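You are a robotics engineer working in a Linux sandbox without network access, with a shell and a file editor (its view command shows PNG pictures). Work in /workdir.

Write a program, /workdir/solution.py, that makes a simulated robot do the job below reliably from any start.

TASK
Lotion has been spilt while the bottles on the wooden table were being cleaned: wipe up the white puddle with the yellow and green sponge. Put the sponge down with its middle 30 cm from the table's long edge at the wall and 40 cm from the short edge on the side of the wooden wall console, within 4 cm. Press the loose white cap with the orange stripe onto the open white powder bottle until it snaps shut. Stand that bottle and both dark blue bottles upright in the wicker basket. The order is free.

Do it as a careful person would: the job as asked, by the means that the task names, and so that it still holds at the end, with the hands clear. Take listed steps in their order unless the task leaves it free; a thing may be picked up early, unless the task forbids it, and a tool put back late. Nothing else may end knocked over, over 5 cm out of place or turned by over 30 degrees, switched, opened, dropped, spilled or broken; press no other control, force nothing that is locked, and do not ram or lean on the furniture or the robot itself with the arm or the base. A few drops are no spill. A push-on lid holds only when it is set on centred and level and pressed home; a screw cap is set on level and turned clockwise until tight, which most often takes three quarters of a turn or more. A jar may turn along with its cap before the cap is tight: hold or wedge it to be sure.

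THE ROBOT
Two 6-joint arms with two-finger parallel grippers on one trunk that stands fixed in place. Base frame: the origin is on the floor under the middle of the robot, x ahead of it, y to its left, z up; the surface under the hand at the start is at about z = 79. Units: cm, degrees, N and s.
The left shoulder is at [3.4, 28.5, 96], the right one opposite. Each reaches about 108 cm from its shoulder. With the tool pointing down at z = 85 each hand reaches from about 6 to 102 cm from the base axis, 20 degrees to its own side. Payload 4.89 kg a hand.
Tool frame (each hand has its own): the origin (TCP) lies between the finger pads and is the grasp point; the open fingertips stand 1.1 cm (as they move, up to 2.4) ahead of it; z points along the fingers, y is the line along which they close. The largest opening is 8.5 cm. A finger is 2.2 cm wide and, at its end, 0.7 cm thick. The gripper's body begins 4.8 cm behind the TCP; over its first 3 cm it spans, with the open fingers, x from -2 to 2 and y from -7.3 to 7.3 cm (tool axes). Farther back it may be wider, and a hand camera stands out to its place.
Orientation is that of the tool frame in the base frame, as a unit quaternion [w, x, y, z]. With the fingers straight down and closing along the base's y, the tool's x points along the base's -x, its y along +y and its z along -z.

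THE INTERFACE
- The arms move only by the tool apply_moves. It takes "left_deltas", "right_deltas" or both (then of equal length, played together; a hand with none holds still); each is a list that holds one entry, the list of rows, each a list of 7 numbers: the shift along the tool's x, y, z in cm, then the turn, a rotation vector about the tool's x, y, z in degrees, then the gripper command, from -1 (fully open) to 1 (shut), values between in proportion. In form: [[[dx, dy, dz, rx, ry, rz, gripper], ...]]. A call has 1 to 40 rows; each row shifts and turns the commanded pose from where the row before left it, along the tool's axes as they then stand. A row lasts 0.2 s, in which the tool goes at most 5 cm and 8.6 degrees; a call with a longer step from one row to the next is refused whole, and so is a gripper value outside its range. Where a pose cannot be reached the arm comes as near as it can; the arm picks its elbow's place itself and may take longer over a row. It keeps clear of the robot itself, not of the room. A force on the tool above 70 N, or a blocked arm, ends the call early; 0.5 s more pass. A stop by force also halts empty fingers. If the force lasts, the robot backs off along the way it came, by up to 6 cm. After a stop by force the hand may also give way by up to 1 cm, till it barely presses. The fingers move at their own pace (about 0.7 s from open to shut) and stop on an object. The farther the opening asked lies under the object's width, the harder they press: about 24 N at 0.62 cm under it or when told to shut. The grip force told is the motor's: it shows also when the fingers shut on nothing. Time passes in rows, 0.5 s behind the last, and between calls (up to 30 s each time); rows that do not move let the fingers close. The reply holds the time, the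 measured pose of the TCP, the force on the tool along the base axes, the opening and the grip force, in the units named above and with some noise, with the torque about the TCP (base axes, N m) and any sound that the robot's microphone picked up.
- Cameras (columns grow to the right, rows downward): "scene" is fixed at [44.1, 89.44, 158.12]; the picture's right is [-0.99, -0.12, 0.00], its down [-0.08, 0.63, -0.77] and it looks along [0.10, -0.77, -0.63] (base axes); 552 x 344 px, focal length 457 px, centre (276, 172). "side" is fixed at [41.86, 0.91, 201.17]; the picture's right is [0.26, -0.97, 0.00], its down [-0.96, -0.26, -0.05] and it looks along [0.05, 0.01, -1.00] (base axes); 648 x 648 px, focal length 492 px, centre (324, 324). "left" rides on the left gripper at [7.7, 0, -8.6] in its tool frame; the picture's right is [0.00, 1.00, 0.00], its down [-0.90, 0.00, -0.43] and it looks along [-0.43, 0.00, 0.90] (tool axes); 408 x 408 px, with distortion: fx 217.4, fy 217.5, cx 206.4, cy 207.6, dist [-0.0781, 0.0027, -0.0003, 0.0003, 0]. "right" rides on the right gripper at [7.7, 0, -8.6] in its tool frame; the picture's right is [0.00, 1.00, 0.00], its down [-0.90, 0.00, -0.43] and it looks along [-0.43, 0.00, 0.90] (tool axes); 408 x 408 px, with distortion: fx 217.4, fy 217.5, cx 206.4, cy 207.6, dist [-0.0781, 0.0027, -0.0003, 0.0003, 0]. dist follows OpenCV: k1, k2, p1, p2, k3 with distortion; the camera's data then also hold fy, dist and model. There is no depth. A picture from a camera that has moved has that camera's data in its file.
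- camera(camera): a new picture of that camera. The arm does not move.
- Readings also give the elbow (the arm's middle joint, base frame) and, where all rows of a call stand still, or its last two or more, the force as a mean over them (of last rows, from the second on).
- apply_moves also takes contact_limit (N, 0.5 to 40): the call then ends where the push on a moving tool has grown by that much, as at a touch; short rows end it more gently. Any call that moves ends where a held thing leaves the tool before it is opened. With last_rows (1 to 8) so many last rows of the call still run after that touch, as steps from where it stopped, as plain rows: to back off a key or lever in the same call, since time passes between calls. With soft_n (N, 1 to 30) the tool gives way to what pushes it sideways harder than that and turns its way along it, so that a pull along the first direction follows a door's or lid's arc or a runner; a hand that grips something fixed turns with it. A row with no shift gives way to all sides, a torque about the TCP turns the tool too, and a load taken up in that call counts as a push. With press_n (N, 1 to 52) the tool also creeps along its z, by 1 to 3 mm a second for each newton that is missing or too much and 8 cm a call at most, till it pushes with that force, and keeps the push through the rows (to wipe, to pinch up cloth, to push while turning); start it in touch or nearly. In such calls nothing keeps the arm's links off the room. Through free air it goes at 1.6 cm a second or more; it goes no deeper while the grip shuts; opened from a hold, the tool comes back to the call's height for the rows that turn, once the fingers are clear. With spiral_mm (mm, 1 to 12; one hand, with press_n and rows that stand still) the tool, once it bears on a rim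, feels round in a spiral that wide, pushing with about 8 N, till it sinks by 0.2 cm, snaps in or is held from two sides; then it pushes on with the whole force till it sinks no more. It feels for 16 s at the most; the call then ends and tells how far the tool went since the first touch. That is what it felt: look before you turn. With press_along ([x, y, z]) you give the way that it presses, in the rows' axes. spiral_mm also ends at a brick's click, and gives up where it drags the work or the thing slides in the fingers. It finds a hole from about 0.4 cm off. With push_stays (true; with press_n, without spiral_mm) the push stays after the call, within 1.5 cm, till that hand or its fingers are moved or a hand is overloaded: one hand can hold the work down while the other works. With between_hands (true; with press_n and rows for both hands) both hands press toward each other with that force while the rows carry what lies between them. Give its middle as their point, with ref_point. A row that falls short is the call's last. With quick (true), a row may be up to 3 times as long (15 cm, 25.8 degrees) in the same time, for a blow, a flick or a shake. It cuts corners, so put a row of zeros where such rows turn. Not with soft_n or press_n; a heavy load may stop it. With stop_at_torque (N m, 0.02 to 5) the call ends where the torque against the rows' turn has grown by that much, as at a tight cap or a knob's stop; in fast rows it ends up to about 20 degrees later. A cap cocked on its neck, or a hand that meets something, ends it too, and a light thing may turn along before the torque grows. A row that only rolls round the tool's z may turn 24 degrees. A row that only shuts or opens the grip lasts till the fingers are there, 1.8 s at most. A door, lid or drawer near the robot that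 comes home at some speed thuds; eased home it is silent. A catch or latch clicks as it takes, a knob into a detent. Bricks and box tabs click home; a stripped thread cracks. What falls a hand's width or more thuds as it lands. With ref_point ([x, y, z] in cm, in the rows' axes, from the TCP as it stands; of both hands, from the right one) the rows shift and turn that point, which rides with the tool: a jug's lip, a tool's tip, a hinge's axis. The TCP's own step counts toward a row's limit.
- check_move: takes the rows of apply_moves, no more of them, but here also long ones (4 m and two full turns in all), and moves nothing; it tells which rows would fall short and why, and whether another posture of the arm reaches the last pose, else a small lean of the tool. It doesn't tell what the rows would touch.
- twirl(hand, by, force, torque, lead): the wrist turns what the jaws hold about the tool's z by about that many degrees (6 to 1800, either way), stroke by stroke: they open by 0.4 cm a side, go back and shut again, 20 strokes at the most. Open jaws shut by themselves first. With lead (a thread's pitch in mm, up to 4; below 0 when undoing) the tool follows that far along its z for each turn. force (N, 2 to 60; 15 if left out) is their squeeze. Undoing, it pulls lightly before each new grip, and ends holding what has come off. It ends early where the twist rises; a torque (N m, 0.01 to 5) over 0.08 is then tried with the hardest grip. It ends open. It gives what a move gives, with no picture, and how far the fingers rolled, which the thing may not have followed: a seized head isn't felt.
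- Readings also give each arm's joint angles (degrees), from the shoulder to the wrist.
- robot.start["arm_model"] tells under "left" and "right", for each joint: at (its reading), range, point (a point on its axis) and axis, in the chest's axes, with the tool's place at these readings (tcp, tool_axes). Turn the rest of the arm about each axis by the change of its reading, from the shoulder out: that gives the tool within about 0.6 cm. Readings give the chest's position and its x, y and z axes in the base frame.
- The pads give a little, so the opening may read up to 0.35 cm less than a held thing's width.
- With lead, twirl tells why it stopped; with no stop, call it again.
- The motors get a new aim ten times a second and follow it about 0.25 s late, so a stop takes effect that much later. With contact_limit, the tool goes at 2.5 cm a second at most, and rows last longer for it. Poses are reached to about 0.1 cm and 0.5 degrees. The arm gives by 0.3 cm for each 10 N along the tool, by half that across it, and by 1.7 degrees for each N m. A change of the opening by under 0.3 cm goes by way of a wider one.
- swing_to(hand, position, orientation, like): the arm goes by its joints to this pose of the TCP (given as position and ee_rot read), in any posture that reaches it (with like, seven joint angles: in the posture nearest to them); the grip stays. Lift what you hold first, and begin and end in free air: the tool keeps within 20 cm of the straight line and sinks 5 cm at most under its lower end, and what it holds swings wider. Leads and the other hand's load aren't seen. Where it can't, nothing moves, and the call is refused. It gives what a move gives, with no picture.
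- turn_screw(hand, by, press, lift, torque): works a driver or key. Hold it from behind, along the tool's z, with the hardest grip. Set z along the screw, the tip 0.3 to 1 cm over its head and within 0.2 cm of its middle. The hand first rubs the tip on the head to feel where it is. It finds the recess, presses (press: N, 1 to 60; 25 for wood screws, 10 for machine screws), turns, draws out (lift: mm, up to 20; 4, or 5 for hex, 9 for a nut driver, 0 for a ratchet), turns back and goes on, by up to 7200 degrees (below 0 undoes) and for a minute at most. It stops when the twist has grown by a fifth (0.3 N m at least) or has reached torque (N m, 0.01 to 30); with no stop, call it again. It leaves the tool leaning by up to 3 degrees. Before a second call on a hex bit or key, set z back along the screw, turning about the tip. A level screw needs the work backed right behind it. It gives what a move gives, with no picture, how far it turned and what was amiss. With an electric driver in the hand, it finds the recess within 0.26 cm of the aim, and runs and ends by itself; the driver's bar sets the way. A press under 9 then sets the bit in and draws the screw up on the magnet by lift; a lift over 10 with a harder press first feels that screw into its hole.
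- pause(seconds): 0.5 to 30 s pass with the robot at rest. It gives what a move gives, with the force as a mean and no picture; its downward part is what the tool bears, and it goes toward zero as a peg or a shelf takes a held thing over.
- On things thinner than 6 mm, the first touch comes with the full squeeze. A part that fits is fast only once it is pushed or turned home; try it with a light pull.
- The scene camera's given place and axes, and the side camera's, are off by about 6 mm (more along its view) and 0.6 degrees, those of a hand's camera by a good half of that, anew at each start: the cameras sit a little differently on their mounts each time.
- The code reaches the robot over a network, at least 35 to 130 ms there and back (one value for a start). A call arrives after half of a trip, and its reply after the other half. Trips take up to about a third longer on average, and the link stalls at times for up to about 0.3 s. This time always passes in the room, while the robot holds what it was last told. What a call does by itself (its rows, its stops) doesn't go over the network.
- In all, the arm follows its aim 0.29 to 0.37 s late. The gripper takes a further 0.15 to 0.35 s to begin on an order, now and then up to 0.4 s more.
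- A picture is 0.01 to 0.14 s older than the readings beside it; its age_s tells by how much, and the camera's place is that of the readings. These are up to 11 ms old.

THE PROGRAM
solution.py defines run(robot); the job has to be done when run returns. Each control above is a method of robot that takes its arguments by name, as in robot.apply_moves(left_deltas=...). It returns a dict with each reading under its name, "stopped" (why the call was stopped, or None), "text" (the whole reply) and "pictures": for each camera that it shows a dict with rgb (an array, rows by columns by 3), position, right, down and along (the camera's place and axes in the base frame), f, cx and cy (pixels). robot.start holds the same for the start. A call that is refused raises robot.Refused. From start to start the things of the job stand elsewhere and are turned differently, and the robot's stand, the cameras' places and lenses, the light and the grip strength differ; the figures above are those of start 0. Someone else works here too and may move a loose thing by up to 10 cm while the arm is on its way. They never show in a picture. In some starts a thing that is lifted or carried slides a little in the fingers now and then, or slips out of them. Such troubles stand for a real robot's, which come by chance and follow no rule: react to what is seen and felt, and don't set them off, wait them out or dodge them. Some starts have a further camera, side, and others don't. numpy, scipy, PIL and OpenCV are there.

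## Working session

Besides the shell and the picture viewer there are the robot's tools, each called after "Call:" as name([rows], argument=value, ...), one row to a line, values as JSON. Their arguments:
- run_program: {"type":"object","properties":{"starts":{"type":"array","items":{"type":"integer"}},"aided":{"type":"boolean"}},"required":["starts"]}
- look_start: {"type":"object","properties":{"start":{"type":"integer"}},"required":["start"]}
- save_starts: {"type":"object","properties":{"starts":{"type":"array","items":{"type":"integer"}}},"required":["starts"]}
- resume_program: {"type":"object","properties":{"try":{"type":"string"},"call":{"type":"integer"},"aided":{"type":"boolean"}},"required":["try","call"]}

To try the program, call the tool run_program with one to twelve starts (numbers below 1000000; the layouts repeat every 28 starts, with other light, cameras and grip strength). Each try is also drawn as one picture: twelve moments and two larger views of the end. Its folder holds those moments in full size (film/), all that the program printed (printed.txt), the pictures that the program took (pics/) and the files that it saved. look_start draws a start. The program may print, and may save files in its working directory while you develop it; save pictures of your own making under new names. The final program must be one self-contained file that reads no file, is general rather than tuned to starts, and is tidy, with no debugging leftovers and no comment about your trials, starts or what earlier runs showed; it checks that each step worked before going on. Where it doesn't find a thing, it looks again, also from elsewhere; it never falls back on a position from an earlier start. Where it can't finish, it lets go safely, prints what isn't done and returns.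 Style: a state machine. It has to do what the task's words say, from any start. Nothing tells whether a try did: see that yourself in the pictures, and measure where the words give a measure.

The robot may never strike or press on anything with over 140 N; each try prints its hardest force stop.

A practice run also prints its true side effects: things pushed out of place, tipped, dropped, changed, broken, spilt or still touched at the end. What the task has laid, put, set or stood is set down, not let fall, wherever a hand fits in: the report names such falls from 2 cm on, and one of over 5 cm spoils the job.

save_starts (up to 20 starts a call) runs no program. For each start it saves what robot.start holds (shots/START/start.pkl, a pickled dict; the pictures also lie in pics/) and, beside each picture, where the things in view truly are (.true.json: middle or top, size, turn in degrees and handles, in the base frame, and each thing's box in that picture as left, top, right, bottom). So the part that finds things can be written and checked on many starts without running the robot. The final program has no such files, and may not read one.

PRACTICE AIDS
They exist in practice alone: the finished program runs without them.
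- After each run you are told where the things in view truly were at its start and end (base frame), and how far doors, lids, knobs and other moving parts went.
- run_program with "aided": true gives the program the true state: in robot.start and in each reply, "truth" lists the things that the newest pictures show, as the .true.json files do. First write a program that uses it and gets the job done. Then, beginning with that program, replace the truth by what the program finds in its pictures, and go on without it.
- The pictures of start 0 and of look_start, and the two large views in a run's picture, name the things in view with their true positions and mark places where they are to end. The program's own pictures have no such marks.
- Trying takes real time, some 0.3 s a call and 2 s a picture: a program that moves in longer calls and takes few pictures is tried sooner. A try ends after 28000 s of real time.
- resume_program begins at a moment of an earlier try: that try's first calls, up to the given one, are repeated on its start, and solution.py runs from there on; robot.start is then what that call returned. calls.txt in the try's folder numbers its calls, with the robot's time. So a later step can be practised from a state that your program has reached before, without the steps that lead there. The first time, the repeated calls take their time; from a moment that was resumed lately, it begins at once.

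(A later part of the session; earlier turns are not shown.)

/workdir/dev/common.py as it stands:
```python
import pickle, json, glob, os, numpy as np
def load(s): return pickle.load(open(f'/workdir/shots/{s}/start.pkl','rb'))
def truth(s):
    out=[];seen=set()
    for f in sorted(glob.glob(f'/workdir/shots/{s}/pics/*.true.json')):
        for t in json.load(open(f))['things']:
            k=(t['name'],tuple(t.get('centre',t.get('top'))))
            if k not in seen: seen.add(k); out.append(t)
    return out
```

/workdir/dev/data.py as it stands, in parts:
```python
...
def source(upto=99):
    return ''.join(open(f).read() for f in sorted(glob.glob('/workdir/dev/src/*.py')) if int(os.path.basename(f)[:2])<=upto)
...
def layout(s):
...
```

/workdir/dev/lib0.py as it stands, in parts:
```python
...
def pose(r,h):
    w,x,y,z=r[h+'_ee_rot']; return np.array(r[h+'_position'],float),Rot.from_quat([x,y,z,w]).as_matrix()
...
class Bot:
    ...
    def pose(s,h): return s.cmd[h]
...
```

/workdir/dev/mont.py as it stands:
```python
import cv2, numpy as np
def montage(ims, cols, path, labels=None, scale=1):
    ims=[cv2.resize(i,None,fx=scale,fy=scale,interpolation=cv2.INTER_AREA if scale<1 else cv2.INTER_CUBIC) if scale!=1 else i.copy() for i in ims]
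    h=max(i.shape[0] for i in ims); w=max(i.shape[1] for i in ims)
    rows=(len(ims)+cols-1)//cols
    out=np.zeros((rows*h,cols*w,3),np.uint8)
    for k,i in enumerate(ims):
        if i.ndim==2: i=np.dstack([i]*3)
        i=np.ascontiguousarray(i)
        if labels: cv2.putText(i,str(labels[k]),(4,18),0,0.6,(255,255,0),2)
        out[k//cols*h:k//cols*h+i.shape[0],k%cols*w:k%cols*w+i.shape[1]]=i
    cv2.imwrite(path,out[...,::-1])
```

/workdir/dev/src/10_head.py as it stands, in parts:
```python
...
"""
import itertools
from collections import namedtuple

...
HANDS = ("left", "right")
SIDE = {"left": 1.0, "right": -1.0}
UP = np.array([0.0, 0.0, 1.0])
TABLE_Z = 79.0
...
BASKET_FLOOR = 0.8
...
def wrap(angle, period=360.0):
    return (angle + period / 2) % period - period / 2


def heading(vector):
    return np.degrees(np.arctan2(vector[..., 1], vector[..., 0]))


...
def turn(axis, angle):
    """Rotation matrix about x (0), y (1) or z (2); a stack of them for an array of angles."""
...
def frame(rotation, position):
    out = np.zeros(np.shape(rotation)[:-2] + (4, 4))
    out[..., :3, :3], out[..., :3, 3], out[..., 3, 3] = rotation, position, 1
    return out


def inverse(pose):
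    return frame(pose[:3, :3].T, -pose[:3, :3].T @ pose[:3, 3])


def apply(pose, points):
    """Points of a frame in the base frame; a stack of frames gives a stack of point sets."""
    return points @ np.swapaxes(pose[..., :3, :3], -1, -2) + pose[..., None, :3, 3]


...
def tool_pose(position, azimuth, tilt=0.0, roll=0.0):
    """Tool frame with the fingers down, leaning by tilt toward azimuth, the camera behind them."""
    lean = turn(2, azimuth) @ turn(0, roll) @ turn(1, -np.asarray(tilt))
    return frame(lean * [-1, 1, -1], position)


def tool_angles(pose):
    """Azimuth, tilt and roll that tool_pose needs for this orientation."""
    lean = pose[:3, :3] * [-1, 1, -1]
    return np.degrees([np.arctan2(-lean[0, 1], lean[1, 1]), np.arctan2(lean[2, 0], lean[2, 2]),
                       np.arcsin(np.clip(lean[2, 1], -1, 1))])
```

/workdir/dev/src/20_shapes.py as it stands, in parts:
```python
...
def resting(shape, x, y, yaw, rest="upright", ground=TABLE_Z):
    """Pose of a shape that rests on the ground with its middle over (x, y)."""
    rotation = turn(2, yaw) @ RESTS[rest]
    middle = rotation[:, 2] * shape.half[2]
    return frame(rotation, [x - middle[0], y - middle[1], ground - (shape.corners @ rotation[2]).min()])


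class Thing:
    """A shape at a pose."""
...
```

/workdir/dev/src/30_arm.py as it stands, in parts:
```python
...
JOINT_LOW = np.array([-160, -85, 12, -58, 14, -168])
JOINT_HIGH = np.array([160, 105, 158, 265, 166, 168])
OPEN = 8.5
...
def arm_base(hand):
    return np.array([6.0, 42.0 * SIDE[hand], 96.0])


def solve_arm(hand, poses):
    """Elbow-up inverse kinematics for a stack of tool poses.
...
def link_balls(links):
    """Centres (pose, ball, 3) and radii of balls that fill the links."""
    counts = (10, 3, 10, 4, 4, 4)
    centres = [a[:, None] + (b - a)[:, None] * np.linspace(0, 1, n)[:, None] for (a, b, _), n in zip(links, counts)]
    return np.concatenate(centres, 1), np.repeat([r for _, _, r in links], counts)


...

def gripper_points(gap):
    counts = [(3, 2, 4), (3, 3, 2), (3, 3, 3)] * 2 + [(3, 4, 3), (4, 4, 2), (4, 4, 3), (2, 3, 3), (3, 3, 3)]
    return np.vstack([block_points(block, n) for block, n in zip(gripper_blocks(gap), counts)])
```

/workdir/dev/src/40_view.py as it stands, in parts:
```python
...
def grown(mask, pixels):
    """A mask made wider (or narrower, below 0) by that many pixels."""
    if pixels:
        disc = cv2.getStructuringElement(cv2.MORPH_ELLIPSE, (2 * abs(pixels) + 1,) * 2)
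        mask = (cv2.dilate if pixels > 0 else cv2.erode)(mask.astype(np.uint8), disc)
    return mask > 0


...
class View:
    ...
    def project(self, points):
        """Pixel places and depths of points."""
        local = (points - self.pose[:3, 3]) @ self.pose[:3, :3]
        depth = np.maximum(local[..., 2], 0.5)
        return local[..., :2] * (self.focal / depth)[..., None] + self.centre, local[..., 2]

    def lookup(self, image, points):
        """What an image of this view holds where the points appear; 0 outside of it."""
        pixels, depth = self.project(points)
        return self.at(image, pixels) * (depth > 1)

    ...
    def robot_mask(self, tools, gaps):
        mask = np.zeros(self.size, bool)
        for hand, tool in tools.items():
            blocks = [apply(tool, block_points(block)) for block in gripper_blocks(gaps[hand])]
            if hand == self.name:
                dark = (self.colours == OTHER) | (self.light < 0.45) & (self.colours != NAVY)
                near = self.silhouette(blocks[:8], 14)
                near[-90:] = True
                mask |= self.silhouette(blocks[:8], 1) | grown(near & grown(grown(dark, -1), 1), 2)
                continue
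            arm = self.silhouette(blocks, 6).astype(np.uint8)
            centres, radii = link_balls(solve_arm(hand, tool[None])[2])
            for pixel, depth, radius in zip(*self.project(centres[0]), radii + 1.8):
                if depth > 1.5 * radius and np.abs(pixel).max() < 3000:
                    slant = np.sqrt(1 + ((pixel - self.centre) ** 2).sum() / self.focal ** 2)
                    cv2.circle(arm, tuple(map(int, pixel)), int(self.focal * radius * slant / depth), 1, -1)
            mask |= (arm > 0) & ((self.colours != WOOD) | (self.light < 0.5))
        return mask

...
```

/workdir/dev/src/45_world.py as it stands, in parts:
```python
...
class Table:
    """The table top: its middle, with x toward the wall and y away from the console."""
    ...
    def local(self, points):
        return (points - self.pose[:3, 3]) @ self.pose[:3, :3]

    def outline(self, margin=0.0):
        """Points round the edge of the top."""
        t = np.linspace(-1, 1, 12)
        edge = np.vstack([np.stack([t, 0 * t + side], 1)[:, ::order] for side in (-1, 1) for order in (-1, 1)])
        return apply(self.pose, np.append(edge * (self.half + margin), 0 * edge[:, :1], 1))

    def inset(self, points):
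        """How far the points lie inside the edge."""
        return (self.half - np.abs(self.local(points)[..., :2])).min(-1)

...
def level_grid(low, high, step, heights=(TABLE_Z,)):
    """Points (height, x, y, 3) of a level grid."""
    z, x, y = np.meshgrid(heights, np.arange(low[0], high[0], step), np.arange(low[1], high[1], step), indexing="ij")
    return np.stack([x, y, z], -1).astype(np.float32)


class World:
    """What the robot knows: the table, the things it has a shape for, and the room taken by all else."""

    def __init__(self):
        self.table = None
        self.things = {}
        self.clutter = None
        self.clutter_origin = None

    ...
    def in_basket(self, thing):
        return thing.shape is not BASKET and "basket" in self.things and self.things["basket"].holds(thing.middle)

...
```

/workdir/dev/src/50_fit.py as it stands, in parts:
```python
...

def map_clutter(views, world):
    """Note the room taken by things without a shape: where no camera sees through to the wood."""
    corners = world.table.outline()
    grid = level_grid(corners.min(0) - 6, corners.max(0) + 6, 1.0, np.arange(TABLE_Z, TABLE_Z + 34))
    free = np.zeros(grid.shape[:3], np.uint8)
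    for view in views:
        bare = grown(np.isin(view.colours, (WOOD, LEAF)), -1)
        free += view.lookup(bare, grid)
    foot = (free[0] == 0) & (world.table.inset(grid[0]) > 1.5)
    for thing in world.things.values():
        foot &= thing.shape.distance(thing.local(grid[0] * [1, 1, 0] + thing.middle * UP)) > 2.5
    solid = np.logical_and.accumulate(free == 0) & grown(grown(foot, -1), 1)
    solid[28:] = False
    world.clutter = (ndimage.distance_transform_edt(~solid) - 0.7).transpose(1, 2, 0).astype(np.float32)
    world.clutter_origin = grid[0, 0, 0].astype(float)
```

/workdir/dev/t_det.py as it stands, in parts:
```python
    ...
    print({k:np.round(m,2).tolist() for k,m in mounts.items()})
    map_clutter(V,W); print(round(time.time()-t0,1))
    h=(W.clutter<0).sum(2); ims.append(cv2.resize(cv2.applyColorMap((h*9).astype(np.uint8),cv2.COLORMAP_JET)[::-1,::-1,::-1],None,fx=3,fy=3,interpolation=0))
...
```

View /workdir/dev/m1.png

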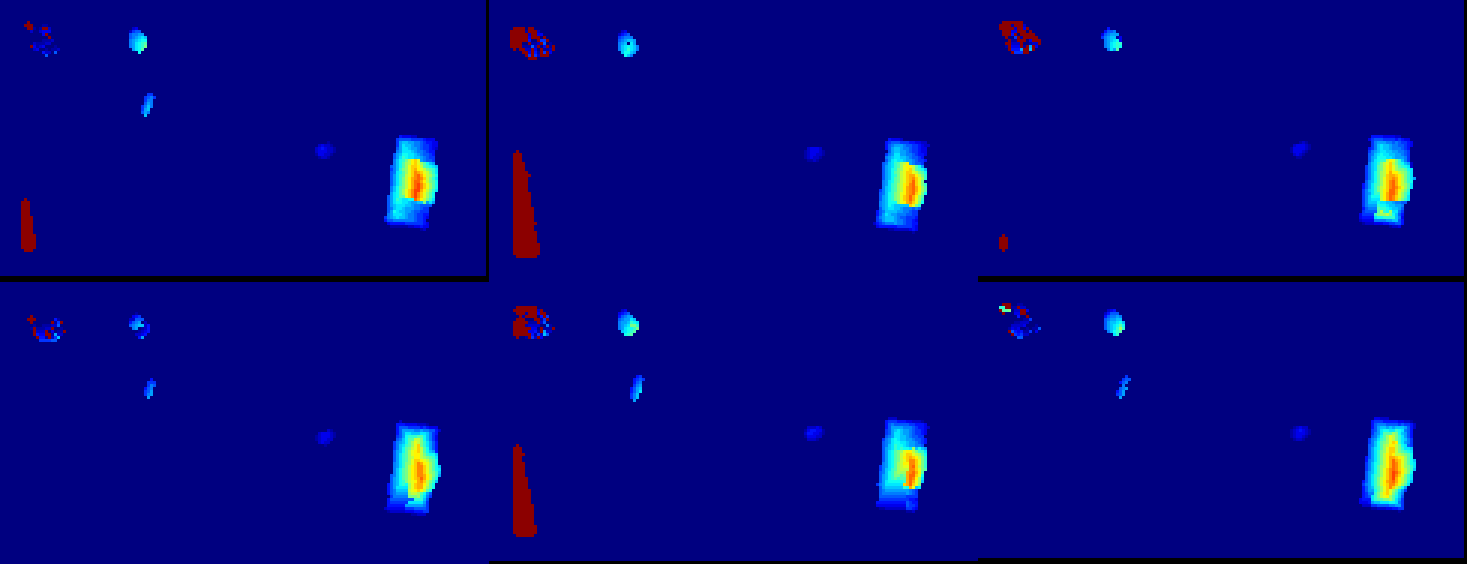

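```bash
cd /workdir/dev; python - <<'E'
s=open('src/50_fit.py').read()
a=s.index('def map_clutter')
s=s[:a]+'''def map_clutter(views, world):
    """Note the room taken by things without a shape: where the cameras do not see through to the wood."""
    corners = world.table.outline()
    grid = level_grid(corners.min(0) - 6, corners.max(0) + 6, 1.0, np.arange(TABLE_Z, TABLE_Z + 34))
    through, seen = np.zeros((2,) + grid.shape[:3], np.uint8)
    for view in views:
        labels = view.lookup(view.colours, grid)
        seen += labels != UNSEEN
        through[0] += labels[0] == WOOD
        through[1:] += view.lookup(grown(np.isin(view.colours, (WOOD, LEAF)), -1), grid[1:])
    blocked = (through < 2) & (4 * through <= seen)
    foot = blocked[0] & (seen[0] > 0) & (world.table.inset(grid[0]) > 1.5)
    for thing in world.things.values():
        foot &= thing.shape.distance(thing.local(grid[0] * [1, 1, 0] + thing.middle * UP)) > 2.5
    for drop in world.spill:
        foot &= np.linalg.norm(grid[0] - drop, axis=-1) > 2
    solid = np.logical_and.accumulate(blocked) & grown(grown(foot, -1), 1)
    solid[28:] = False
    world.clutter = (ndimage.distance_transform_edt(~solid) - 0.7).transpose(1, 2, 0).astype(np.float32)
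    world.clutter_origin = grid[0, 0, 0].astype(float)


def find_puddle(views, world):
    """Points of the largest patch that lies flat and white on the open wood."""
    corners = world.table.outline()
    grid = level_grid(corners.min(0), corners.max(0), 0.4)[0]
    labels = np.array([view.lookup(view.colours, grid) for view in views])
    white = (labels == WHITE).sum(0)
    covered = (white >= 2) & (3 * white > (labels != UNSEEN).sum(0)) & (3 * (labels == WOOD).sum(0) < white)
    covered &= world.table.inset(grid) > 2
    regions, count = ndimage.label(covered)
    bare = 2 * (labels == WOOD).sum(0) > (labels != UNSEEN).sum(0)
    best = np.zeros((0, 3))
    for region in (regions == k for k in range(1, count + 1)):
        points = grid[region].astype(float)
        if len(points) <= len(best) or bare[grown(region, 6) & ~grown(region, 3)].mean() < 0.6:
            continue
        raised = np.concatenate([view.lookup(view.colours, points + 3.5 * UP) for view in views])
        apart = all(thing.distance(points + UP).min() > 0.5 for thing in world.things.values())
        if apart and (raised == WOOD).sum() > 0.15 * (raised != UNSEEN).sum():
            best = points
    return best


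'''
open('src/50_fit.py','w').write(s)
s=open('src/45_world.py').read()
s=s.replace("        self.clutter = None\n","        self.spill = np.zeros((0, 3))\n        self.clutter = None\n")
open('src/45_world.py','w').write(s)
s=open('src/30_arm.py').read()
s=s.replace('''def gripper_points(gap):
''','''@functools.lru_cache(maxsize=None)
def gripper_points(gap):
''')
open('src/30_arm.py','w').write(s)
s=open('src/10_head.py').read()
s=s.replace("import itertools\n","import functools\nimport itertools\n")
open('src/10_head.py','w').write(s)
s=open('t_det.py').read()
s=s.replace("    map_clutter(V,W);","    W.spill=find_puddle(V,W); print('puddle',len(W.spill),np.round(W.spill.mean(0)-tab,1),np.round(np.ptp(W.spill,axis=0),1))\n    map_clutter(V,W); pickle.dump((W.clutter,W.clutter_origin-tab),open(f'clutter{s}.pkl','wb'));")
open('t_det.py','w').write(s)
E
python t_det.py 58 59 60 62 65 66 | grep -A1 puddle
cat > src/60_plan.py <<'E'
# ------------------------------------------------------------------ planning

Load = namedtuple("Load", "name shape hold")
Grasp = namedtuple("Grasp", "cost hand pose width")
Placing = namedtuple("Placing", "cost hand pose")
HAND_BALLS = np.array([[0, 0, -1, 5.5], [0, 0, -7, 7.5], [7.5, 0, -10, 3.5], [0, 0, -12, 5.5]])
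APPROACH, HOVER = 7.0, 3.0
ROW_SHIFT, ROW_TURN, ROW_JOINT = 4.4, 7.5, 11.0


def grips(shape):
    """Ways to take a shape, in its own frame: (height, azimuth, tilt, width, cost)."""
    if shape is SPONGE:
        spots = [(2.8, azimuth, 6.4, 0.0) for azimuth in (0, 180)]
    elif shape is CAP:
        spots = [(3.2, azimuth, 4.1, 0.0) for azimuth in (0, 180)]
    elif shape is BLUE:
        spots = [(17.5, azimuth, 4.1, 0.0) if abs(wrap(azimuth, 180)) < 20 else (18.4, azimuth, 4.0, 0.5)
                 for azimuth in range(0, 360, 15)]
    else:
        height = 11.3 if shape is POWDER else 12.0
        spots = [(height, azimuth + skew, 4.1, abs(skew) / 12)
                 for azimuth in (0, 180) for skew in (0, -12, 12, -24, 24)]
        spots += [(height, azimuth, 7.0, 2.5) for azimuth in (90, 270)]
    level = 30.0 if shape in (SPONGE, CAP) else 1.0
    return [(height, azimuth, tilt, width, cost + level * (tilt / 55) ** 2 + (tilt < 0))
            for height, azimuth, width, cost in spots for tilt in (0, 15, 30, 45, 55, 65, -20, -40)]


def backed(poses, distance):
    """Tool poses drawn back along their own z."""
    return poses @ frame(np.eye(3), [0, 0, -distance])


def raised(poses, height):
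    return frame(np.eye(3), height * UP) @ poses


class Planner:
    """Finds grasps, places and paths that keep the arm clear of everything in the world."""

    def __init__(self, world, tools):
        self.world, self.tools = world, tools
        self.random = np.random.default_rng(0)

    def slack(self, hand, poses, gap=OPEN, load=None, target=None, other=None):
        """For each pose, the room (cm) beyond the least that is allowed; -inf where it is out of reach."""
        _, good, links = solve_arm(hand, poses)
        out = np.full(len(poses), -np.inf)
        if not good.any():
            return out
        world, poses = self.world, poses[good]
        centres, radii = link_balls(links)
        centres = centres[good]
        fingers = apply(poses, gripper_points(round(gap, 1)))
        skip = (load.name,) if load else ()
        rooms = [np.minimum(world.distance(centres, skip, 12.0), world.table.distance(centres)) - radii - 1.0,
                 world.distance(fingers, skip + (target,)) - 0.6, world.table.distance(fingers) - 0.2]
        if target is not None:
            rooms.append(4 * (world.things[target].distance(fingers) - 0.2))
        balls = HAND_BALLS
        if load:
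            skin = apply(poses @ load.hold, load.shape.skin)
            rooms += [world.distance(skin, skip) - 0.3, world.table.distance(skin + 3 * UP) - 0.3,
                      3 + 2 * (skin[..., 2] - TABLE_Z + 1.2)]
            rooms[-1] = np.where(rooms[-1] < 3, -1.0, rooms[-1])
            axis = apply(load.hold, np.outer([0.2, 0.5, 0.8], UP) * load.shape.height)
            balls = np.vstack([balls, np.append(axis, np.full((3, 1), 4.5), 1)])
        own = apply(poses, balls[:, :3])
        apart = np.linalg.norm(own[:, :, None] - centres[:, None, :20], axis=-1) - balls[:, 3, None] - radii[:20]
        rooms.append(apart.min(2) - 1.0)
        idle = HANDS[hand == "left"]
        other = self.tools[idle] if other is None else other
        their, their_radii = link_balls(solve_arm(idle, other[None])[2])
        their = np.vstack([their[0], apply(other, HAND_BALLS[:, :3])])
        apart = np.linalg.norm(np.concatenate([centres, own], 1)[:, :, None] - their, axis=-1)
        rooms.append((apart - np.append(their_radii, HAND_BALLS[:, 3])).min(2) - np.append(radii, balls[:, 3]) - 3.0)
        out[good] = np.min([room.min(1) for room in rooms], 0)
        return out

    @staticmethod
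    def strain(hand, poses):
        """A cost that grows toward the joints' limits."""
        joints = solve_arm(hand, poses)[0]
        spare = np.minimum(joints - JOINT_LOW, JOINT_HIGH - joints)
        return (np.maximum(1 - spare / 25, 0) ** 2).sum(1) * 2 + (joints[:, 5] / 200) ** 2

    def sweep(self, hand, stages, cost, limit):
        """Rank candidates that each pass through several stages (poses, options of slack) of a move."""
        alive = np.ones(len(cost), bool)
        for poses, _ in stages:
            alive &= solve_arm(hand, poses)[1]
        cost = cost + np.max([self.strain(hand, poses) for poses, _ in stages], 0)
        order, ranked = np.flatnonzero(alive)[np.argsort(cost[alive])], []
        for start in range(0, len(order), 40):
            batch, least = order[start:start + 40], 3.0
            for poses, options in stages:
                if len(batch):
                    least = np.minimum(least, self.slack(hand, poses[batch], other=park_pose(HANDS[hand == "left"]),
                                                         **options))
                    batch, least = batch[least >= 0], least[least >= 0]
            ranked += [(cost[k] + 0.8 * max(2.2 - room, 0) ** 2, k) for k, room in zip(batch, np.atleast_1d(least))]
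            if len(ranked) >= limit and sorted(ranked)[limit - 1][0] <= cost[order[start:start + 41][-1]] + 0.3:
                break
        return sorted(ranked)[:limit]

    def grasps(self, name, hands=HANDS, ways=None, limit=12):
        """Ways to take a thing and lift it, the best first."""
        thing = self.world.things[name]
        height, azimuth, tilt, width, cost = np.array(ways or grips(thing.shape)).T
        poses = thing.pose @ tool_pose(np.outer(height, UP), azimuth, tilt)
        stages = [(backed(poses, distance), dict(target=name)) for distance in (0, 0.4 * APPROACH, APPROACH)]
        stages.append((raised(poses, HOVER), dict(gap=5.0, load=Load(name, CAP, np.eye(4)))))
        return sorted((Grasp(total, hand, poses[k], width[k])
                       for hand in hands for total, k in self.sweep(hand, stages, cost, limit)),
                      key=lambda grasp: grasp.cost)

    def placings(self, hand, load, width, spots, limit=4):
        """Tool poses that set the load down at one of the spots (poses, costs) and can leave it there."""
        poses, opening = spots[0] @ inverse(load.hold), release_gap(width)
        stages = [(raised(poses, height), dict(gap=width, load=load)) for height in (0, HOVER, 8)]
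        stages += [(backed(poses, distance), dict(gap=opening, load=load._replace(shape=CAP, hold=np.eye(4))))
                   for distance in (0, APPROACH)]
        return [Placing(total, hand, poses[k]) for total, k in self.sweep(hand, stages, spots[1], limit)]

    def route(self, hand, goal, gap=OPEN, load=None, start=None, other=None):
        """Poses, one for each row, that lead to the goal through free air; None if no way is found."""
        start = self.tools[hand] if start is None else start
        first, last = polar(hand, start), polar(hand, goal)
        last[3] = first[3] + wrap(last[3] - first[3])
        ends = self.slack(hand, np.array([start, goal]), gap, load, other=other)
        best = (np.inf, None)
        for count, corners in enumerate(self.detours(first, last)):
            if count >= 24 and best[1] is not None:
                break
            knots = np.vstack([np.linspace(a, b, int(stride(a, b) * 2.5) + 2)[:-1]
                               for a, b in zip(corners, corners[1:])] + [corners[-1]])
            poses = cartesian(hand, knots)
            joints, good, _ = solve_arm(hand, poses)
            gone = np.append(0, np.cumsum(np.maximum(stride(knots[:-1], knots[1:]),
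                                                     np.abs(np.diff(joints, axis=0)).max(1) / ROW_JOINT)))
            if not good[gone > 0.5].all() or np.diff(gone).max() > 2.5 or gone[-1] >= best[0]:
                continue
            room = self.slack(hand, poses, gap, load, other=other)
            room[~good] = 0
            if (room < np.minimum(0, np.minimum(ends[0] - 0.3 + 0.2 * gone, ends[1] - 0.1 + gone[-1] - gone))).any():
                continue
            cost = gone[-1] + len(corners) + 1.5 * np.trapezoid(np.maximum(3 - room, 0) ** 2, gone)
            if cost < best[0]:
                best = (cost, (knots, gone, room))
        return None if best[1] is None else cartesian(hand, paced(*best[1], 0.75 if load else 1.0))

    def detours(self, first, last):
        """Corner lists of paths to try: straight, over the top, and then by way of random places."""
        others = last - [0, 0, 0, 360 * np.sign(last[3] - first[3]), 0, 0]
        for end in (last, others):
            yield [first, end]
        for rise, radius, end in itertools.product((0, 6, 12, 19, 27), (110, 85), (last, others)):
            height = min(first[2], end[2]) + rise if rise else max(first[2], end[2])
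            yield [first] + [np.array([min(p[0], radius), p[1], max(p[2], height), *p[3:]]) for p in (first, end)] + [end]
        for _ in range(500):
            end = last if self.random.random() < 0.7 else others
            vias = [p + [-self.random.uniform(0, 6), 0, self.random.uniform(0, 20), 0, 0, 0] for p in (first, end)]
            middle = first + (end - first) * self.random.random(6)
            middle[[0, 2]] = self.random.uniform(35, 85), self.random.uniform(100, 135)
            yield [first, vias[0], middle, vias[1], end]


def release_gap(width):
    return min(width + 2.6, OPEN)


def park_pose(hand):
    return tool_pose([36.0, 70.0 * SIDE[hand], 122.0], -40.0 * SIDE[hand], 10.0)


def polar(hand, pose):
    """A tool pose as radius and bearing from the arm's base, height, azimuth, tilt and roll."""
    offset = pose[:3, 3] - arm_base(hand)
    return np.array([np.hypot(*offset[:2]), heading(offset), pose[2, 3], *tool_angles(pose)])


def cartesian(hand, knots):
    radius, bearing, height, azimuth, tilt, roll = knots.T
    level = arm_base(hand)[:2] + radius[:, None] * turn(2, bearing)[:, :2, 0]
    return tool_pose(np.append(level, height[:, None], 1), azimuth, tilt, roll)


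def stride(a, b):
    """How many rows at full pace lie between polar poses."""
    d = b - a
    shift = np.sqrt(d[..., 0] ** 2 + (np.radians(d[..., 1]) * np.maximum(a[..., 0], b[..., 0])) ** 2 + d[..., 2] ** 2)
    return np.maximum(shift / ROW_SHIFT, np.linalg.norm(d[..., 3:], axis=-1) / ROW_TURN)


def paced(knots, gone, room, top):
    """One knot for each row: slow at the ends, in corners and where there is little room."""
    keep = np.append(True, np.diff(gone) > 1e-6)
    knots, gone, room = knots[keep], gone[keep], room[keep]
    if len(knots) < 3:
        return knots[-1:]
    steps = np.diff(gone)
    ways = np.diff(knots, axis=0) * [1, 1.2, 1, 0.3, 0.4, 0.4]
    ways /= np.linalg.norm(ways, axis=1, keepdims=True)
    pace = np.clip(0.3 + 0.15 * room, 0.25, top)
    pace[1:-1] = np.minimum(pace[1:-1], np.clip((ways[1:] * ways[:-1]).sum(1), 0.45, 1) ** 2)
    pace[[0, -1]] = 0.15
    pace = np.sqrt((pace ** 2 + 0.4 * np.abs(gone[:, None] - gone)).min(1))
    time = np.append(0, np.cumsum(2 * steps / (pace[1:] + pace[:-1])))
    ticks = np.linspace(0, time[-1], int(np.ceil(time[-1])) + 1)[1:]
    return np.stack([np.interp(ticks, time, column) for column in knots.T], 1)


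def basket_spots(world, name):
    """Poses for a bottle standing in the basket, with costs that leave room for the others."""
    basket, shape = world.things["basket"], world.things[name].shape
    inside = [basket.local(thing.middle)[0] for other, thing in world.things.items()
              if other != name and world.in_basket(thing)]
    x, y, yaw = (g.ravel() for g in np.meshgrid([-9.5, -8, -4.5, -1.5, 0, 1.5, 4.5, 8, 9.5], [-2.5, 0, 2.5],
                                                np.arange(0, 360, 15)))
    cost = 0.5 * np.minimum(np.abs(x), np.abs(np.abs(x) - 9)) + 0.1 * np.abs(y) + 0.6 * np.cos(np.radians(yaw)) ** 2
    if shape is not BLUE:
        cost += 0.1 * np.abs(x)
    for taken in inside:
        cost += np.maximum(8.5 - np.abs(x - taken), 0)
    return basket.pose @ frame(turn(2, yaw), np.stack([x, y, 0 * x + BASKET_FLOOR], 1)), cost


E
cat > t_plan.py <<'E'
from data import *
import time
exec(source(60))
CL=pickle.load(open('clutter59.pkl','rb'))
def world(s,rng=None):
    L,tab=layout(s); W=World(); W.table=Table(frame(np.eye(3),tab)); W.clutter=CL[0]; W.clutter_origin=CL[1]+tab
    nb=0
    for k,x,y,yaw in L:
        if k=='blue': nb+=1
        sh={'blue':BLUE,'green':GREEN,'powder':POWDER,'basket':BASKET,'sponge':SPONGE,'cap':CAP}[k]
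        W.things[k+(str(nb) if k=='blue' else '')]=Thing(sh,resting(sh,x,y,yaw))
    return W
def transfer(P,W,name):
    t=W.things[name]; best=None
    for g in P.grasps(name):
        if best and g.cost>best[0]: break
        load=Load(name,t.shape,inverse(g.pose)@t.pose)
        for p in P.placings(g.hand,load,g.width,basket_spots(W,name),1):
            if best is None or g.cost+p.cost<best[0]: best=(g.cost+p.cost,g,p,load)
    return best
if __name__=='__main__':
  for s in (map(int,sys.argv[1:]) if sys.argv[1:] else range(28)):
    W=world(s); P=Planner(W,{h:park_pose(h) for h in HANDS}); t0=time.time(); out=f'{s}:'
    far=lambda n:-min(np.hypot(*(W.things[n].middle-arm_base(h))[:2]) for h in HANDS)
    for n in ['powder']+sorted([k for k in W.things if k.startswith('blue')],key=far):
        b=transfer(P,W,n)
        if b is None: out+=f' {n} NONE({len(P.grasps(n))} {np.round(W.things[n].middle[:2])});'; del W.things[n]; continue
        c,g,p,load=b
        r1=P.route(g.hand,backed(g.pose,APPROACH)); r2=P.route(g.hand,raised(p.pose,HOVER),g.width,load,start=raised(g.pose,1))
        W.things[n]=Thing(CAPPED if n=='powder' else BLUE,p.pose@load.hold)
        out+=f' {n[0]} {g.hand[0]} c{g.cost:.1f}+{p.cost:.1f} t{tool_angles(g.pose)[1]:.0f} w{g.width} {None if r1 is None else len(r1)} {None if r2 is None else len(r2)};'
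    print(out,round(time.time()-t0,1),flush=True)
E
python t_plan.py
```

```text
puddle 152 [ -5.  -26.9   0. ] [4.8 6.  0. ]
3.7
--
puddle 142 [ -4.9 -27.1   0. ] [4.8 5.6 0. ]
3.5
--
puddle 140 [ -5. -27.   0.] [4.8 6.  0. ]
3.4
--
puddle 138 [ -5.1 -27.1   0. ] [4.8 6.  0. ]
3.5
--
puddle 150 [ -5.  -26.9   0. ] [4.8 6.  0. ]
3.3
--
puddle 140 [ -5.1 -27.    0. ] [4.4 5.6 0. ]
3.3
0: p l c1.0+0.1 t15 w4.1 25 27; b r c0.7+0.4 t45 w4.1 28 30; b r c0.2+0.3 t15 w4.1 23 50; 1.3
1: p l c2.8+0.0 t15 w7.0 21 34; b r c1.2+0.3 t45 w4.0 26 40; b r c0.1+0.3 t15 w4.1 21 34; 1.5
2: p r c0.2+0.0 t-0 w4.1 25 37; b r c0.1+0.3 t15 w4.1 21 43; b l c0.0+0.4 t-0 w4.1 23 25; 1.8
3: p l c0.1+0.9 t15 w4.1 28 39; b r c0.8+0.5 t30 w4.1 24 39; b l c3.3+0.5 t15 w4.0 24 40; 1.2
4: p r c1.2+0.1 t30 w4.1 30 34; blue1 NONE(0 [102.   6.]); b r c0.1+0.3 t15 w4.1 21 37; 1.0
5: p l c3.0+0.2 t30 w7.0 30 36; b r c0.1+0.4 t15 w4.1 21 38; b l c0.0+0.3 t-0 w4.1 25 26; 1.7
6: p r c3.2+0.1 t30 w7.0 25 40; b l c0.1+0.4 t15 w4.1 26 30; b r c0.0+0.3 t-0 w4.1 23 40; 1.2
7: p r c0.2+0.0 t15 w4.1 29 27; b l c0.3+0.4 t30 w4.1 25 30; blue2 NONE(0 [ 97. -29.]); 1.1
8: p l c0.2+0.1 t-0 w4.1 27 41; b r c0.4+0.3 t30 w4.1 22 51; b l c0.1+0.6 t15 w4.1 29 40; 2.7
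9: p r c6.3+0.0 t-40 w4.1 30 57; b r c0.1+0.4 t15 w4.1 23 36; b r c0.0+0.5 t-0 w4.1 19 40; 1.7
10: p r c0.0+0.0 t-0 w4.1 28 25; b l c0.7+0.3 t15 w4.0 25 33; b r c0.1+0.3 t-0 w4.1 21 34; 2.2
11: p l c0.4+0.0 t30 w4.1 29 26; b r c0.1+0.3 t15 w4.1 24 31; b l c0.0+0.3 t-0 w4.1 21 28; 1.6
12: p r c0.1+0.0 t15 w4.1 24 39; blue2 NONE(0 [ 96. -14.]); b r c0.0+0.3 t-0 w4.1 24 28; 1.2
13: p l c0.0+0.1 t-0 w4.1 27 31; b r c3.0+0.4 t45 w4.0 27 35; b l c0.8+0.7 t30 w4.0 29 37; 3.1
14: p l c1.6+0.0 t30 w4.1 21 29; b l c0.3+0.3 t30 w4.1 26 30; b r c0.1+0.3 t-0 w4.1 21 32; 1.7
15: p r c0.1+0.0 t15 w4.1 25 36; blue2 NONE(0 [102. -31.]); b l c0.2+0.4 t15 w4.1 24 48; 0.9
16: p l c0.0+0.1 t-0 w4.1 22 34; b l c0.7+0.5 t45 w4.1 26 35; b r c0.1+0.4 t15 w4.1 23 34; 1.5
17: p r c0.0+0.0 t-0 w4.1 25 30; b r c0.7+0.3 t45 w4.1 27 34; b l c0.9+0.8 t30 w4.0 29 46; 2.3
18: p l c0.1+0.0 t-0 w4.1 21 31; b l c0.1+0.3 t15 w4.1 24 31; b l c0.1+0.3 t15 w4.1 27 32; 1.6
19: p l c0.9+0.2 t30 w4.1 30 44; b r c1.0+0.5 t55 w4.1 26 41; b l c0.1+0.4 t15 w4.1 22 38; 1.7
20: p r c0.3+0.1 t15 w4.1 27 33; b l c0.8+0.4 t30 w4.0 25 32; b r c0.1+0.5 t15 w4.1 21 40; 2.0
21: p l c0.0+0.1 t-0 w4.1 21 27; b r c0.1+0.3 t15 w4.1 24 46; b l c0.2+0.4 t15 w4.1 25 34; 1.9
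22: p l c0.0+0.1 t-0 w4.1 22 29; b r c0.1+0.3 t15 w4.1 20 43; b l c0.1+0.5 t-0 w4.1 24 41; 1.6
23: p l c0.3+0.6 t30 w4.1 None 44; b l c0.3+0.5 t-0 w4.1 None 44; blue1 NONE(24 [79. 11.]); 11.0
24: p r c0.0+0.0 t-0 w4.1 28 32; b r c0.0+0.3 t-0 w4.1 20 45; b r c0.0+0.3 t-0 w4.1 22 29; 1.4
25: p l c3.9+0.4 t30 w4.1 24 37; b r c0.3+0.4 t30 w4.1 26 34; b r c0.3+0.4 t30 w4.1 22 38; 1.8
26: powder NONE(0 [92. 21.]); b l c1.3+0.1 t45 w4.0 26 36; b l c0.1+0.6 t15 w4.1 21 38; 1.6
27: p r c0.1+0.0 t-0 w4.1 24 36; blue1 NONE(0 [102.  10.]); b r c0.0+0.3 t-0 w4.1 19 45; 0.9
```

```bash
cd /workdir/dev; cat > t_why.py <<'E'
import t_plan
from t_plan import *
src=source(60).replace("        out[good] = np.min([room.min(1) for room in rooms], 0)\n","        out[good] = np.min([room.min(1) for room in rooms], 0); self.rooms=np.array([room.min(1) for room in rooms]).T\n")
exec(src,t_plan.__dict__)
from t_plan import *
for s,n in [(4,'blue1'),(7,'blue2'),(12,'blue2'),(15,'blue2'),(26,'powder'),(27,'blue1')]:
    W=world(s); P=Planner(W,{h:park_pose(h) for h in HANDS}); t=W.things[n]
    print(s,n,W.table.pose[:2,3],{k:(*np.round(v.middle[:2]).astype(int).tolist(),round(v.yaw)) for k,v in W.things.items() if k not in('cap','sponge')})
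    G=np.array(grips(t.shape)); poses=t.pose@tool_pose(np.outer(G[:,0],UP),G[:,1],G[:,2])
    for h in HANDS:
        sl=P.slack(h,poses,target=n); good=np.isfinite(sl)
        if good.any():
            for k in np.argsort(-sl[good])[:2]: print('  ',h,good.sum(),G[good][k,1:3],np.round(P.rooms[k],1))
W=world(23); P=Planner(W,{h:park_pose(h) for h in HANDS}); print(P.slack('left',park_pose('left')[None]),P.rooms,W.things['basket'].middle,W.things['basket'].yaw,W.table.pose[:2,3])
E
python t_why.py
```

```text
4 blue1 [65. 10.] {'powder': (100, -11, 179), 'basket': (47, 10, -168), 'blue1': (102, 6, -90), 'blue2': (87, -22, 47), 'green': (88, 18, -90)}
   left 18 [90. 55.] [ 2.6  4.8  2.   7.8 18.9 39.2]
   left 18 [90. 45.] [ 4.8  6.   1.9  7.7 19.4 39.7]
   right 3 [105.  65.] [ 1.3  4.3  0.8  8.  19.5 37.5]
   right 3 [120.  65.] [-3.1  6.  -0.3  8.  20.8 40. ]
7 blue2 [60. 10.] {'powder': (80, 14, 56), 'basket': (40, 17, 135), 'blue1': (91, 7, 164), 'blue2': (97, -29, -60), 'green': (89, 25, -90)}
   right 67 [60. 65.] [ 4.2  7.4  2.5  8.  17.9 45.9]
   right 67 [60. 30.] [ 4.8  7.4  2.5  7.9 20.1 45.1]
12 blue2 [60. 10.] {'powder': (85, -8, -142), 'basket': (35, 0, 95), 'blue1': (68, -2, -180), 'blue2': (96, -14, -105), 'green': (84, 16, -90)}
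   left 7 [60. 55.] [-0.2  0.5 -0.5  7.8 21.8 37.4]
   left 7 [75. 55.] [-1.9 -0.   0.3  7.8 20.7 34.9]
   right 50 [105.  30.] [ 4.8  6.   2.7  7.9 19.7 40. ]
   right 50 [105.  45.] [ 4.8  3.5  2.6  7.7 19.4 38.9]
15 blue2 [65. 10.] {'powder': (85, -8, 149), 'basket': (44, 32, 165), 'blue1': (83, 6, -58), 'blue2': (102, -31, 74)}
   right 40 [285.  65.] [ 2.4  7.4  2.   8.  18.5 47.5]
   right 40 [285.  30.] [ 4.8  7.4  1.9  7.9 19.5 47.5]
26 powder [70. 15.] {'powder': (92, 21, 121), 'basket': (50, 33, 14), 'blue1': (81, 22, 2), 'blue2': (101, 12, -92), 'green': (90, 30, -90)}
   left 54 [204.   0.] [ 3.1  1.2 10.   5.2 14.4 45.7]
   left 54 [24.  0.] [ 3.1  0.7  9.3  5.2 17.9 45.7]
   right 2 [270.  55.] [-0.8 -1.4  8.   2.3 20.3 31.8]
   right 2 [270.  65.] [-0.4 -1.7  6.   2.3 19.6 32. ]
27 blue1 [65.  5.] {'powder': (86, -12, -28), 'basket': (38, 16, -176), 'blue1': (102, 10, 170), 'blue2': (87, -37, -135), 'green': (92, 20, -90)}
   left 25 [195.  45.] [ 4.8  2.1  1.7  7.6 19.1 40.1]
   left 25 [ 15. -40.] [ 4.8  2.6  1.5  7.6 19.2 40.6]
[-0.8] [[-0.8         7.4        41.52569848 17.07896182 39.48015517]] [28.6 48.3 84.5] 90.0 [60. 10.]
```

```bash
cd /workdir/dev; python - <<'E'
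from data import *
A=[]
for s in range(40):
    r=load(s); p=r['pictures']; A.append([*p['scene']['position'],*p['scene']['along'],*p['side']['position'],*r['left_position'],*r['right_position']])
A=np.array(A); np.set_printoptions(linewidth=200,suppress=True,precision=1)
print(A.min(0)); print(A.max(0)); print(A[:14,:3].T)
E
```

```text
[   8.4 -106.   145.6   -0.4   -0.8   -0.8   17.7  -82.6  184.4   44.1    7.3  112.6   37.6  -35.7  113. ]
[ 95.1 143.5 218.9   0.5   0.8  -0.5  93.3  50.5 234.3  64.5  38.  123.4  58.5  -6.2 123.2]
[[  44.1   95.1   76.2   88.8   92.3   70.    91.8   25.4   89.    76.3   17.4   60.2   52.8   37.5]
 [  89.4  -51.9  100.4  125.  -104.    82.2   62.4  -73.   120.8  -72.8   74.9   82.1 -106.   118.9]
 [ 158.1  174.1  177.7  169.9  173.9  159.   167.9  160.9  171.2  164.   146.3  156.4  184.6  170.4]]
```

```bash
cd /workdir/dev; python - <<'E'
s=open('src/60_plan.py').read()
s=s.replace('''        self.world, self.tools = world, tools
        self.random = np.random.default_rng(0)

    def slack(self, hand, poses, gap=OPEN, load=None, target=None, other=None):
        """For each pose, the room (cm) beyond the least that is allowed; -inf where it is out of reach."""
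''','''        self.world, self.tools = world, tools
        self.random = np.random.default_rng(0)

    def park(self, hand):
        """A pose out of the other arm's way, from which the hand's camera sees the table."""
        places = np.array([[38, 70, 122], [45, 66, 124], [52, 64, 128], [50, 58, 136], [44, 50, 140]])
        poses = tool_pose(places * [1, SIDE[hand], 1], np.full(len(places), -40.0 * SIDE[hand]), 10.0)
        far_off = tool_pose([30.0, -80.0 * SIDE[hand], 120.0], 0.0)
        return poses[np.argmax(np.minimum(self.slack(hand, poses, other=far_off), 1.5))]

    def slack(self, hand, poses, gap=OPEN, load=None, target=None, skip=None, other=None):
        """For each pose, the room (cm) beyond the least that is allowed; -inf where it is out of reach.

        The fingers may come close to the target; the skipped thing does not count at all.
        """
''')
s=s.replace("skip = (load.name,) if load else ()","skip = (load.name if load else skip,)")
s=s.replace('''            rooms += [world.distance(skin, skip) - 0.3, world.table.distance(skin + 3 * UP) - 0.3,
                      3 + 2 * (skin[..., 2] - TABLE_Z + 1.2)]
            rooms[-1] = np.where(rooms[-1] < 3, -1.0, rooms[-1])
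''','''            rooms += [world.distance(skin, skip) - 0.3, world.table.distance(skin + 3 * UP) - 0.3,
                      np.where(skin[..., 2] < TABLE_Z - 1, -1.0, 3.0)]
''')
s=s.replace('''        their = np.vstack([their[0], apply(other, HAND_BALLS[:, :3])])
        apart = np.linalg.norm(np.concatenate([centres, own], 1)[:, :, None] - their, axis=-1)
        rooms.append((apart - np.append(their_radii, HAND_BALLS[:, 3])).min(2) - np.append(radii, balls[:, 3]) - 3.0)
''','''        their = np.vstack([their[0], apply(other, HAND_BALLS[:, :3]), *world.fixed_cameras])
        their_radii = np.concatenate([their_radii, HAND_BALLS[:, 3], np.ones(len(world.fixed_cameras))])
        apart = np.linalg.norm(np.concatenate([centres, own], 1)[:, :, None] - their, axis=-1)
        rooms.append((apart - their_radii).min(2) - np.append(radii, balls[:, 3]) - 3.0)
''')
s=s.replace('''        for start in range(0, len(order), 40):''','''        other = self.park(HANDS[hand == "left"])
        for start in range(0, len(order), 40):''')
s=s.replace('''                    least = np.minimum(least, self.slack(hand, poses[batch], other=park_pose(HANDS[hand == "left"]),
                                                         **options))
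''','''                    least = np.minimum(least, self.slack(hand, poses[batch], other=other, **options))
''')
s=s.replace("dict(gap=5.0, load=Load(name, CAP, np.eye(4)))","dict(gap=5.0, skip=name)")
s=s.replace('''        stages += [(backed(poses, distance), dict(gap=opening, load=load._replace(shape=CAP, hold=np.eye(4))))
                   for distance in (0, APPROACH)]''','''        stages += [(backed(poses, distance), dict(gap=opening, skip=load.name)) for distance in (0, APPROACH)]''')
a=s.index('def park_pose'); b=s.index('def polar')
s=s[:a]+s[b:]
open('src/60_plan.py','w').write(s)
s=open('src/45_world.py').read()
s=s.replace('''    def __init__(self):
        self.table = None
''','''    def __init__(self, fixed_cameras=()):
        self.fixed_cameras = list(fixed_cameras)
        self.table = None
''')
open('src/45_world.py','w').write(s)
s=open('src/40_view.py').read()
s=s.replace('''            for pixel, depth, radius in zip(*self.project(centres[0]), radii + 1.8):
''','''            arm |= (np.linalg.norm(centres[0] - self.pose[:3, 3], axis=1) < 2.2 * radii).any()
            for pixel, depth, radius in zip(*self.project(centres[0]), radii + 1.8):
''')
open('src/40_view.py','w').write(s)
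s=open('t_plan.py').read()
s=s.replace("P=Planner(W,{h:park_pose(h) for h in HANDS});","P=Planner(W,{}); P.tools.update({h:P.park(h) for h in HANDS});")
open('t_plan.py','w').write(s)
E
python t_plan.py 3 4 7 9 12 15 23 25 26 27
```

```text
3: p l c0.1+0.9 t15 w4.1 24 39; b r c0.3+0.7 t30 w4.1 23 36; b l c0.9+0.6 t30 w4.0 19 41; 1.4
4: p r c0.5+0.1 t30 w4.1 29 34; b l c2.2+0.4 t45 w4.0 26 40; b r c0.1+0.3 t15 w4.1 21 32; 1.4
7: p r c0.2+0.0 t15 w4.1 28 27; b l c0.3+0.4 t30 w4.1 24 30; b r c0.8+0.3 t30 w4.0 21 44; 1.5
9: p r c6.3+0.0 t-40 w4.1 29 57; b r c0.1+0.4 t15 w4.1 23 36; b r c0.0+0.5 t-0 w4.1 19 40; 1.6
12: p r c0.1+0.0 t15 w4.1 24 39; b r c0.8+0.4 t30 w4.0 24 43; b r c0.0+0.3 t-0 w4.1 23 28; 1.6
15: p r c0.1+0.0 t15 w4.1 24 36; b r c1.2+0.3 t30 w4.0 22 43; b l c0.1+0.5 t15 w4.1 24 40; 1.3
23: p r c0.3+0.5 t30 w4.1 33 36; b l c0.3+0.8 t-0 w4.1 22 55; b r c0.7+3.2 t45 w4.1 26 37; 4.9
25: p l c3.5+0.4 t30 w4.1 24 37; b r c0.3+0.4 t30 w4.1 25 34; b r c0.3+0.4 t30 w4.1 22 38; 1.8
26: powder NONE(0 [92. 21.]); b l c1.3+0.1 t45 w4.0 25 36; b l c0.1+0.6 t15 w4.1 20 38; 1.5
27: p r c0.1+0.0 t-0 w4.1 24 36; b l c1.5+0.7 t45 w4.1 26 42; b r c0.0+0.3 t-0 w4.1 19 41; 1.2
```

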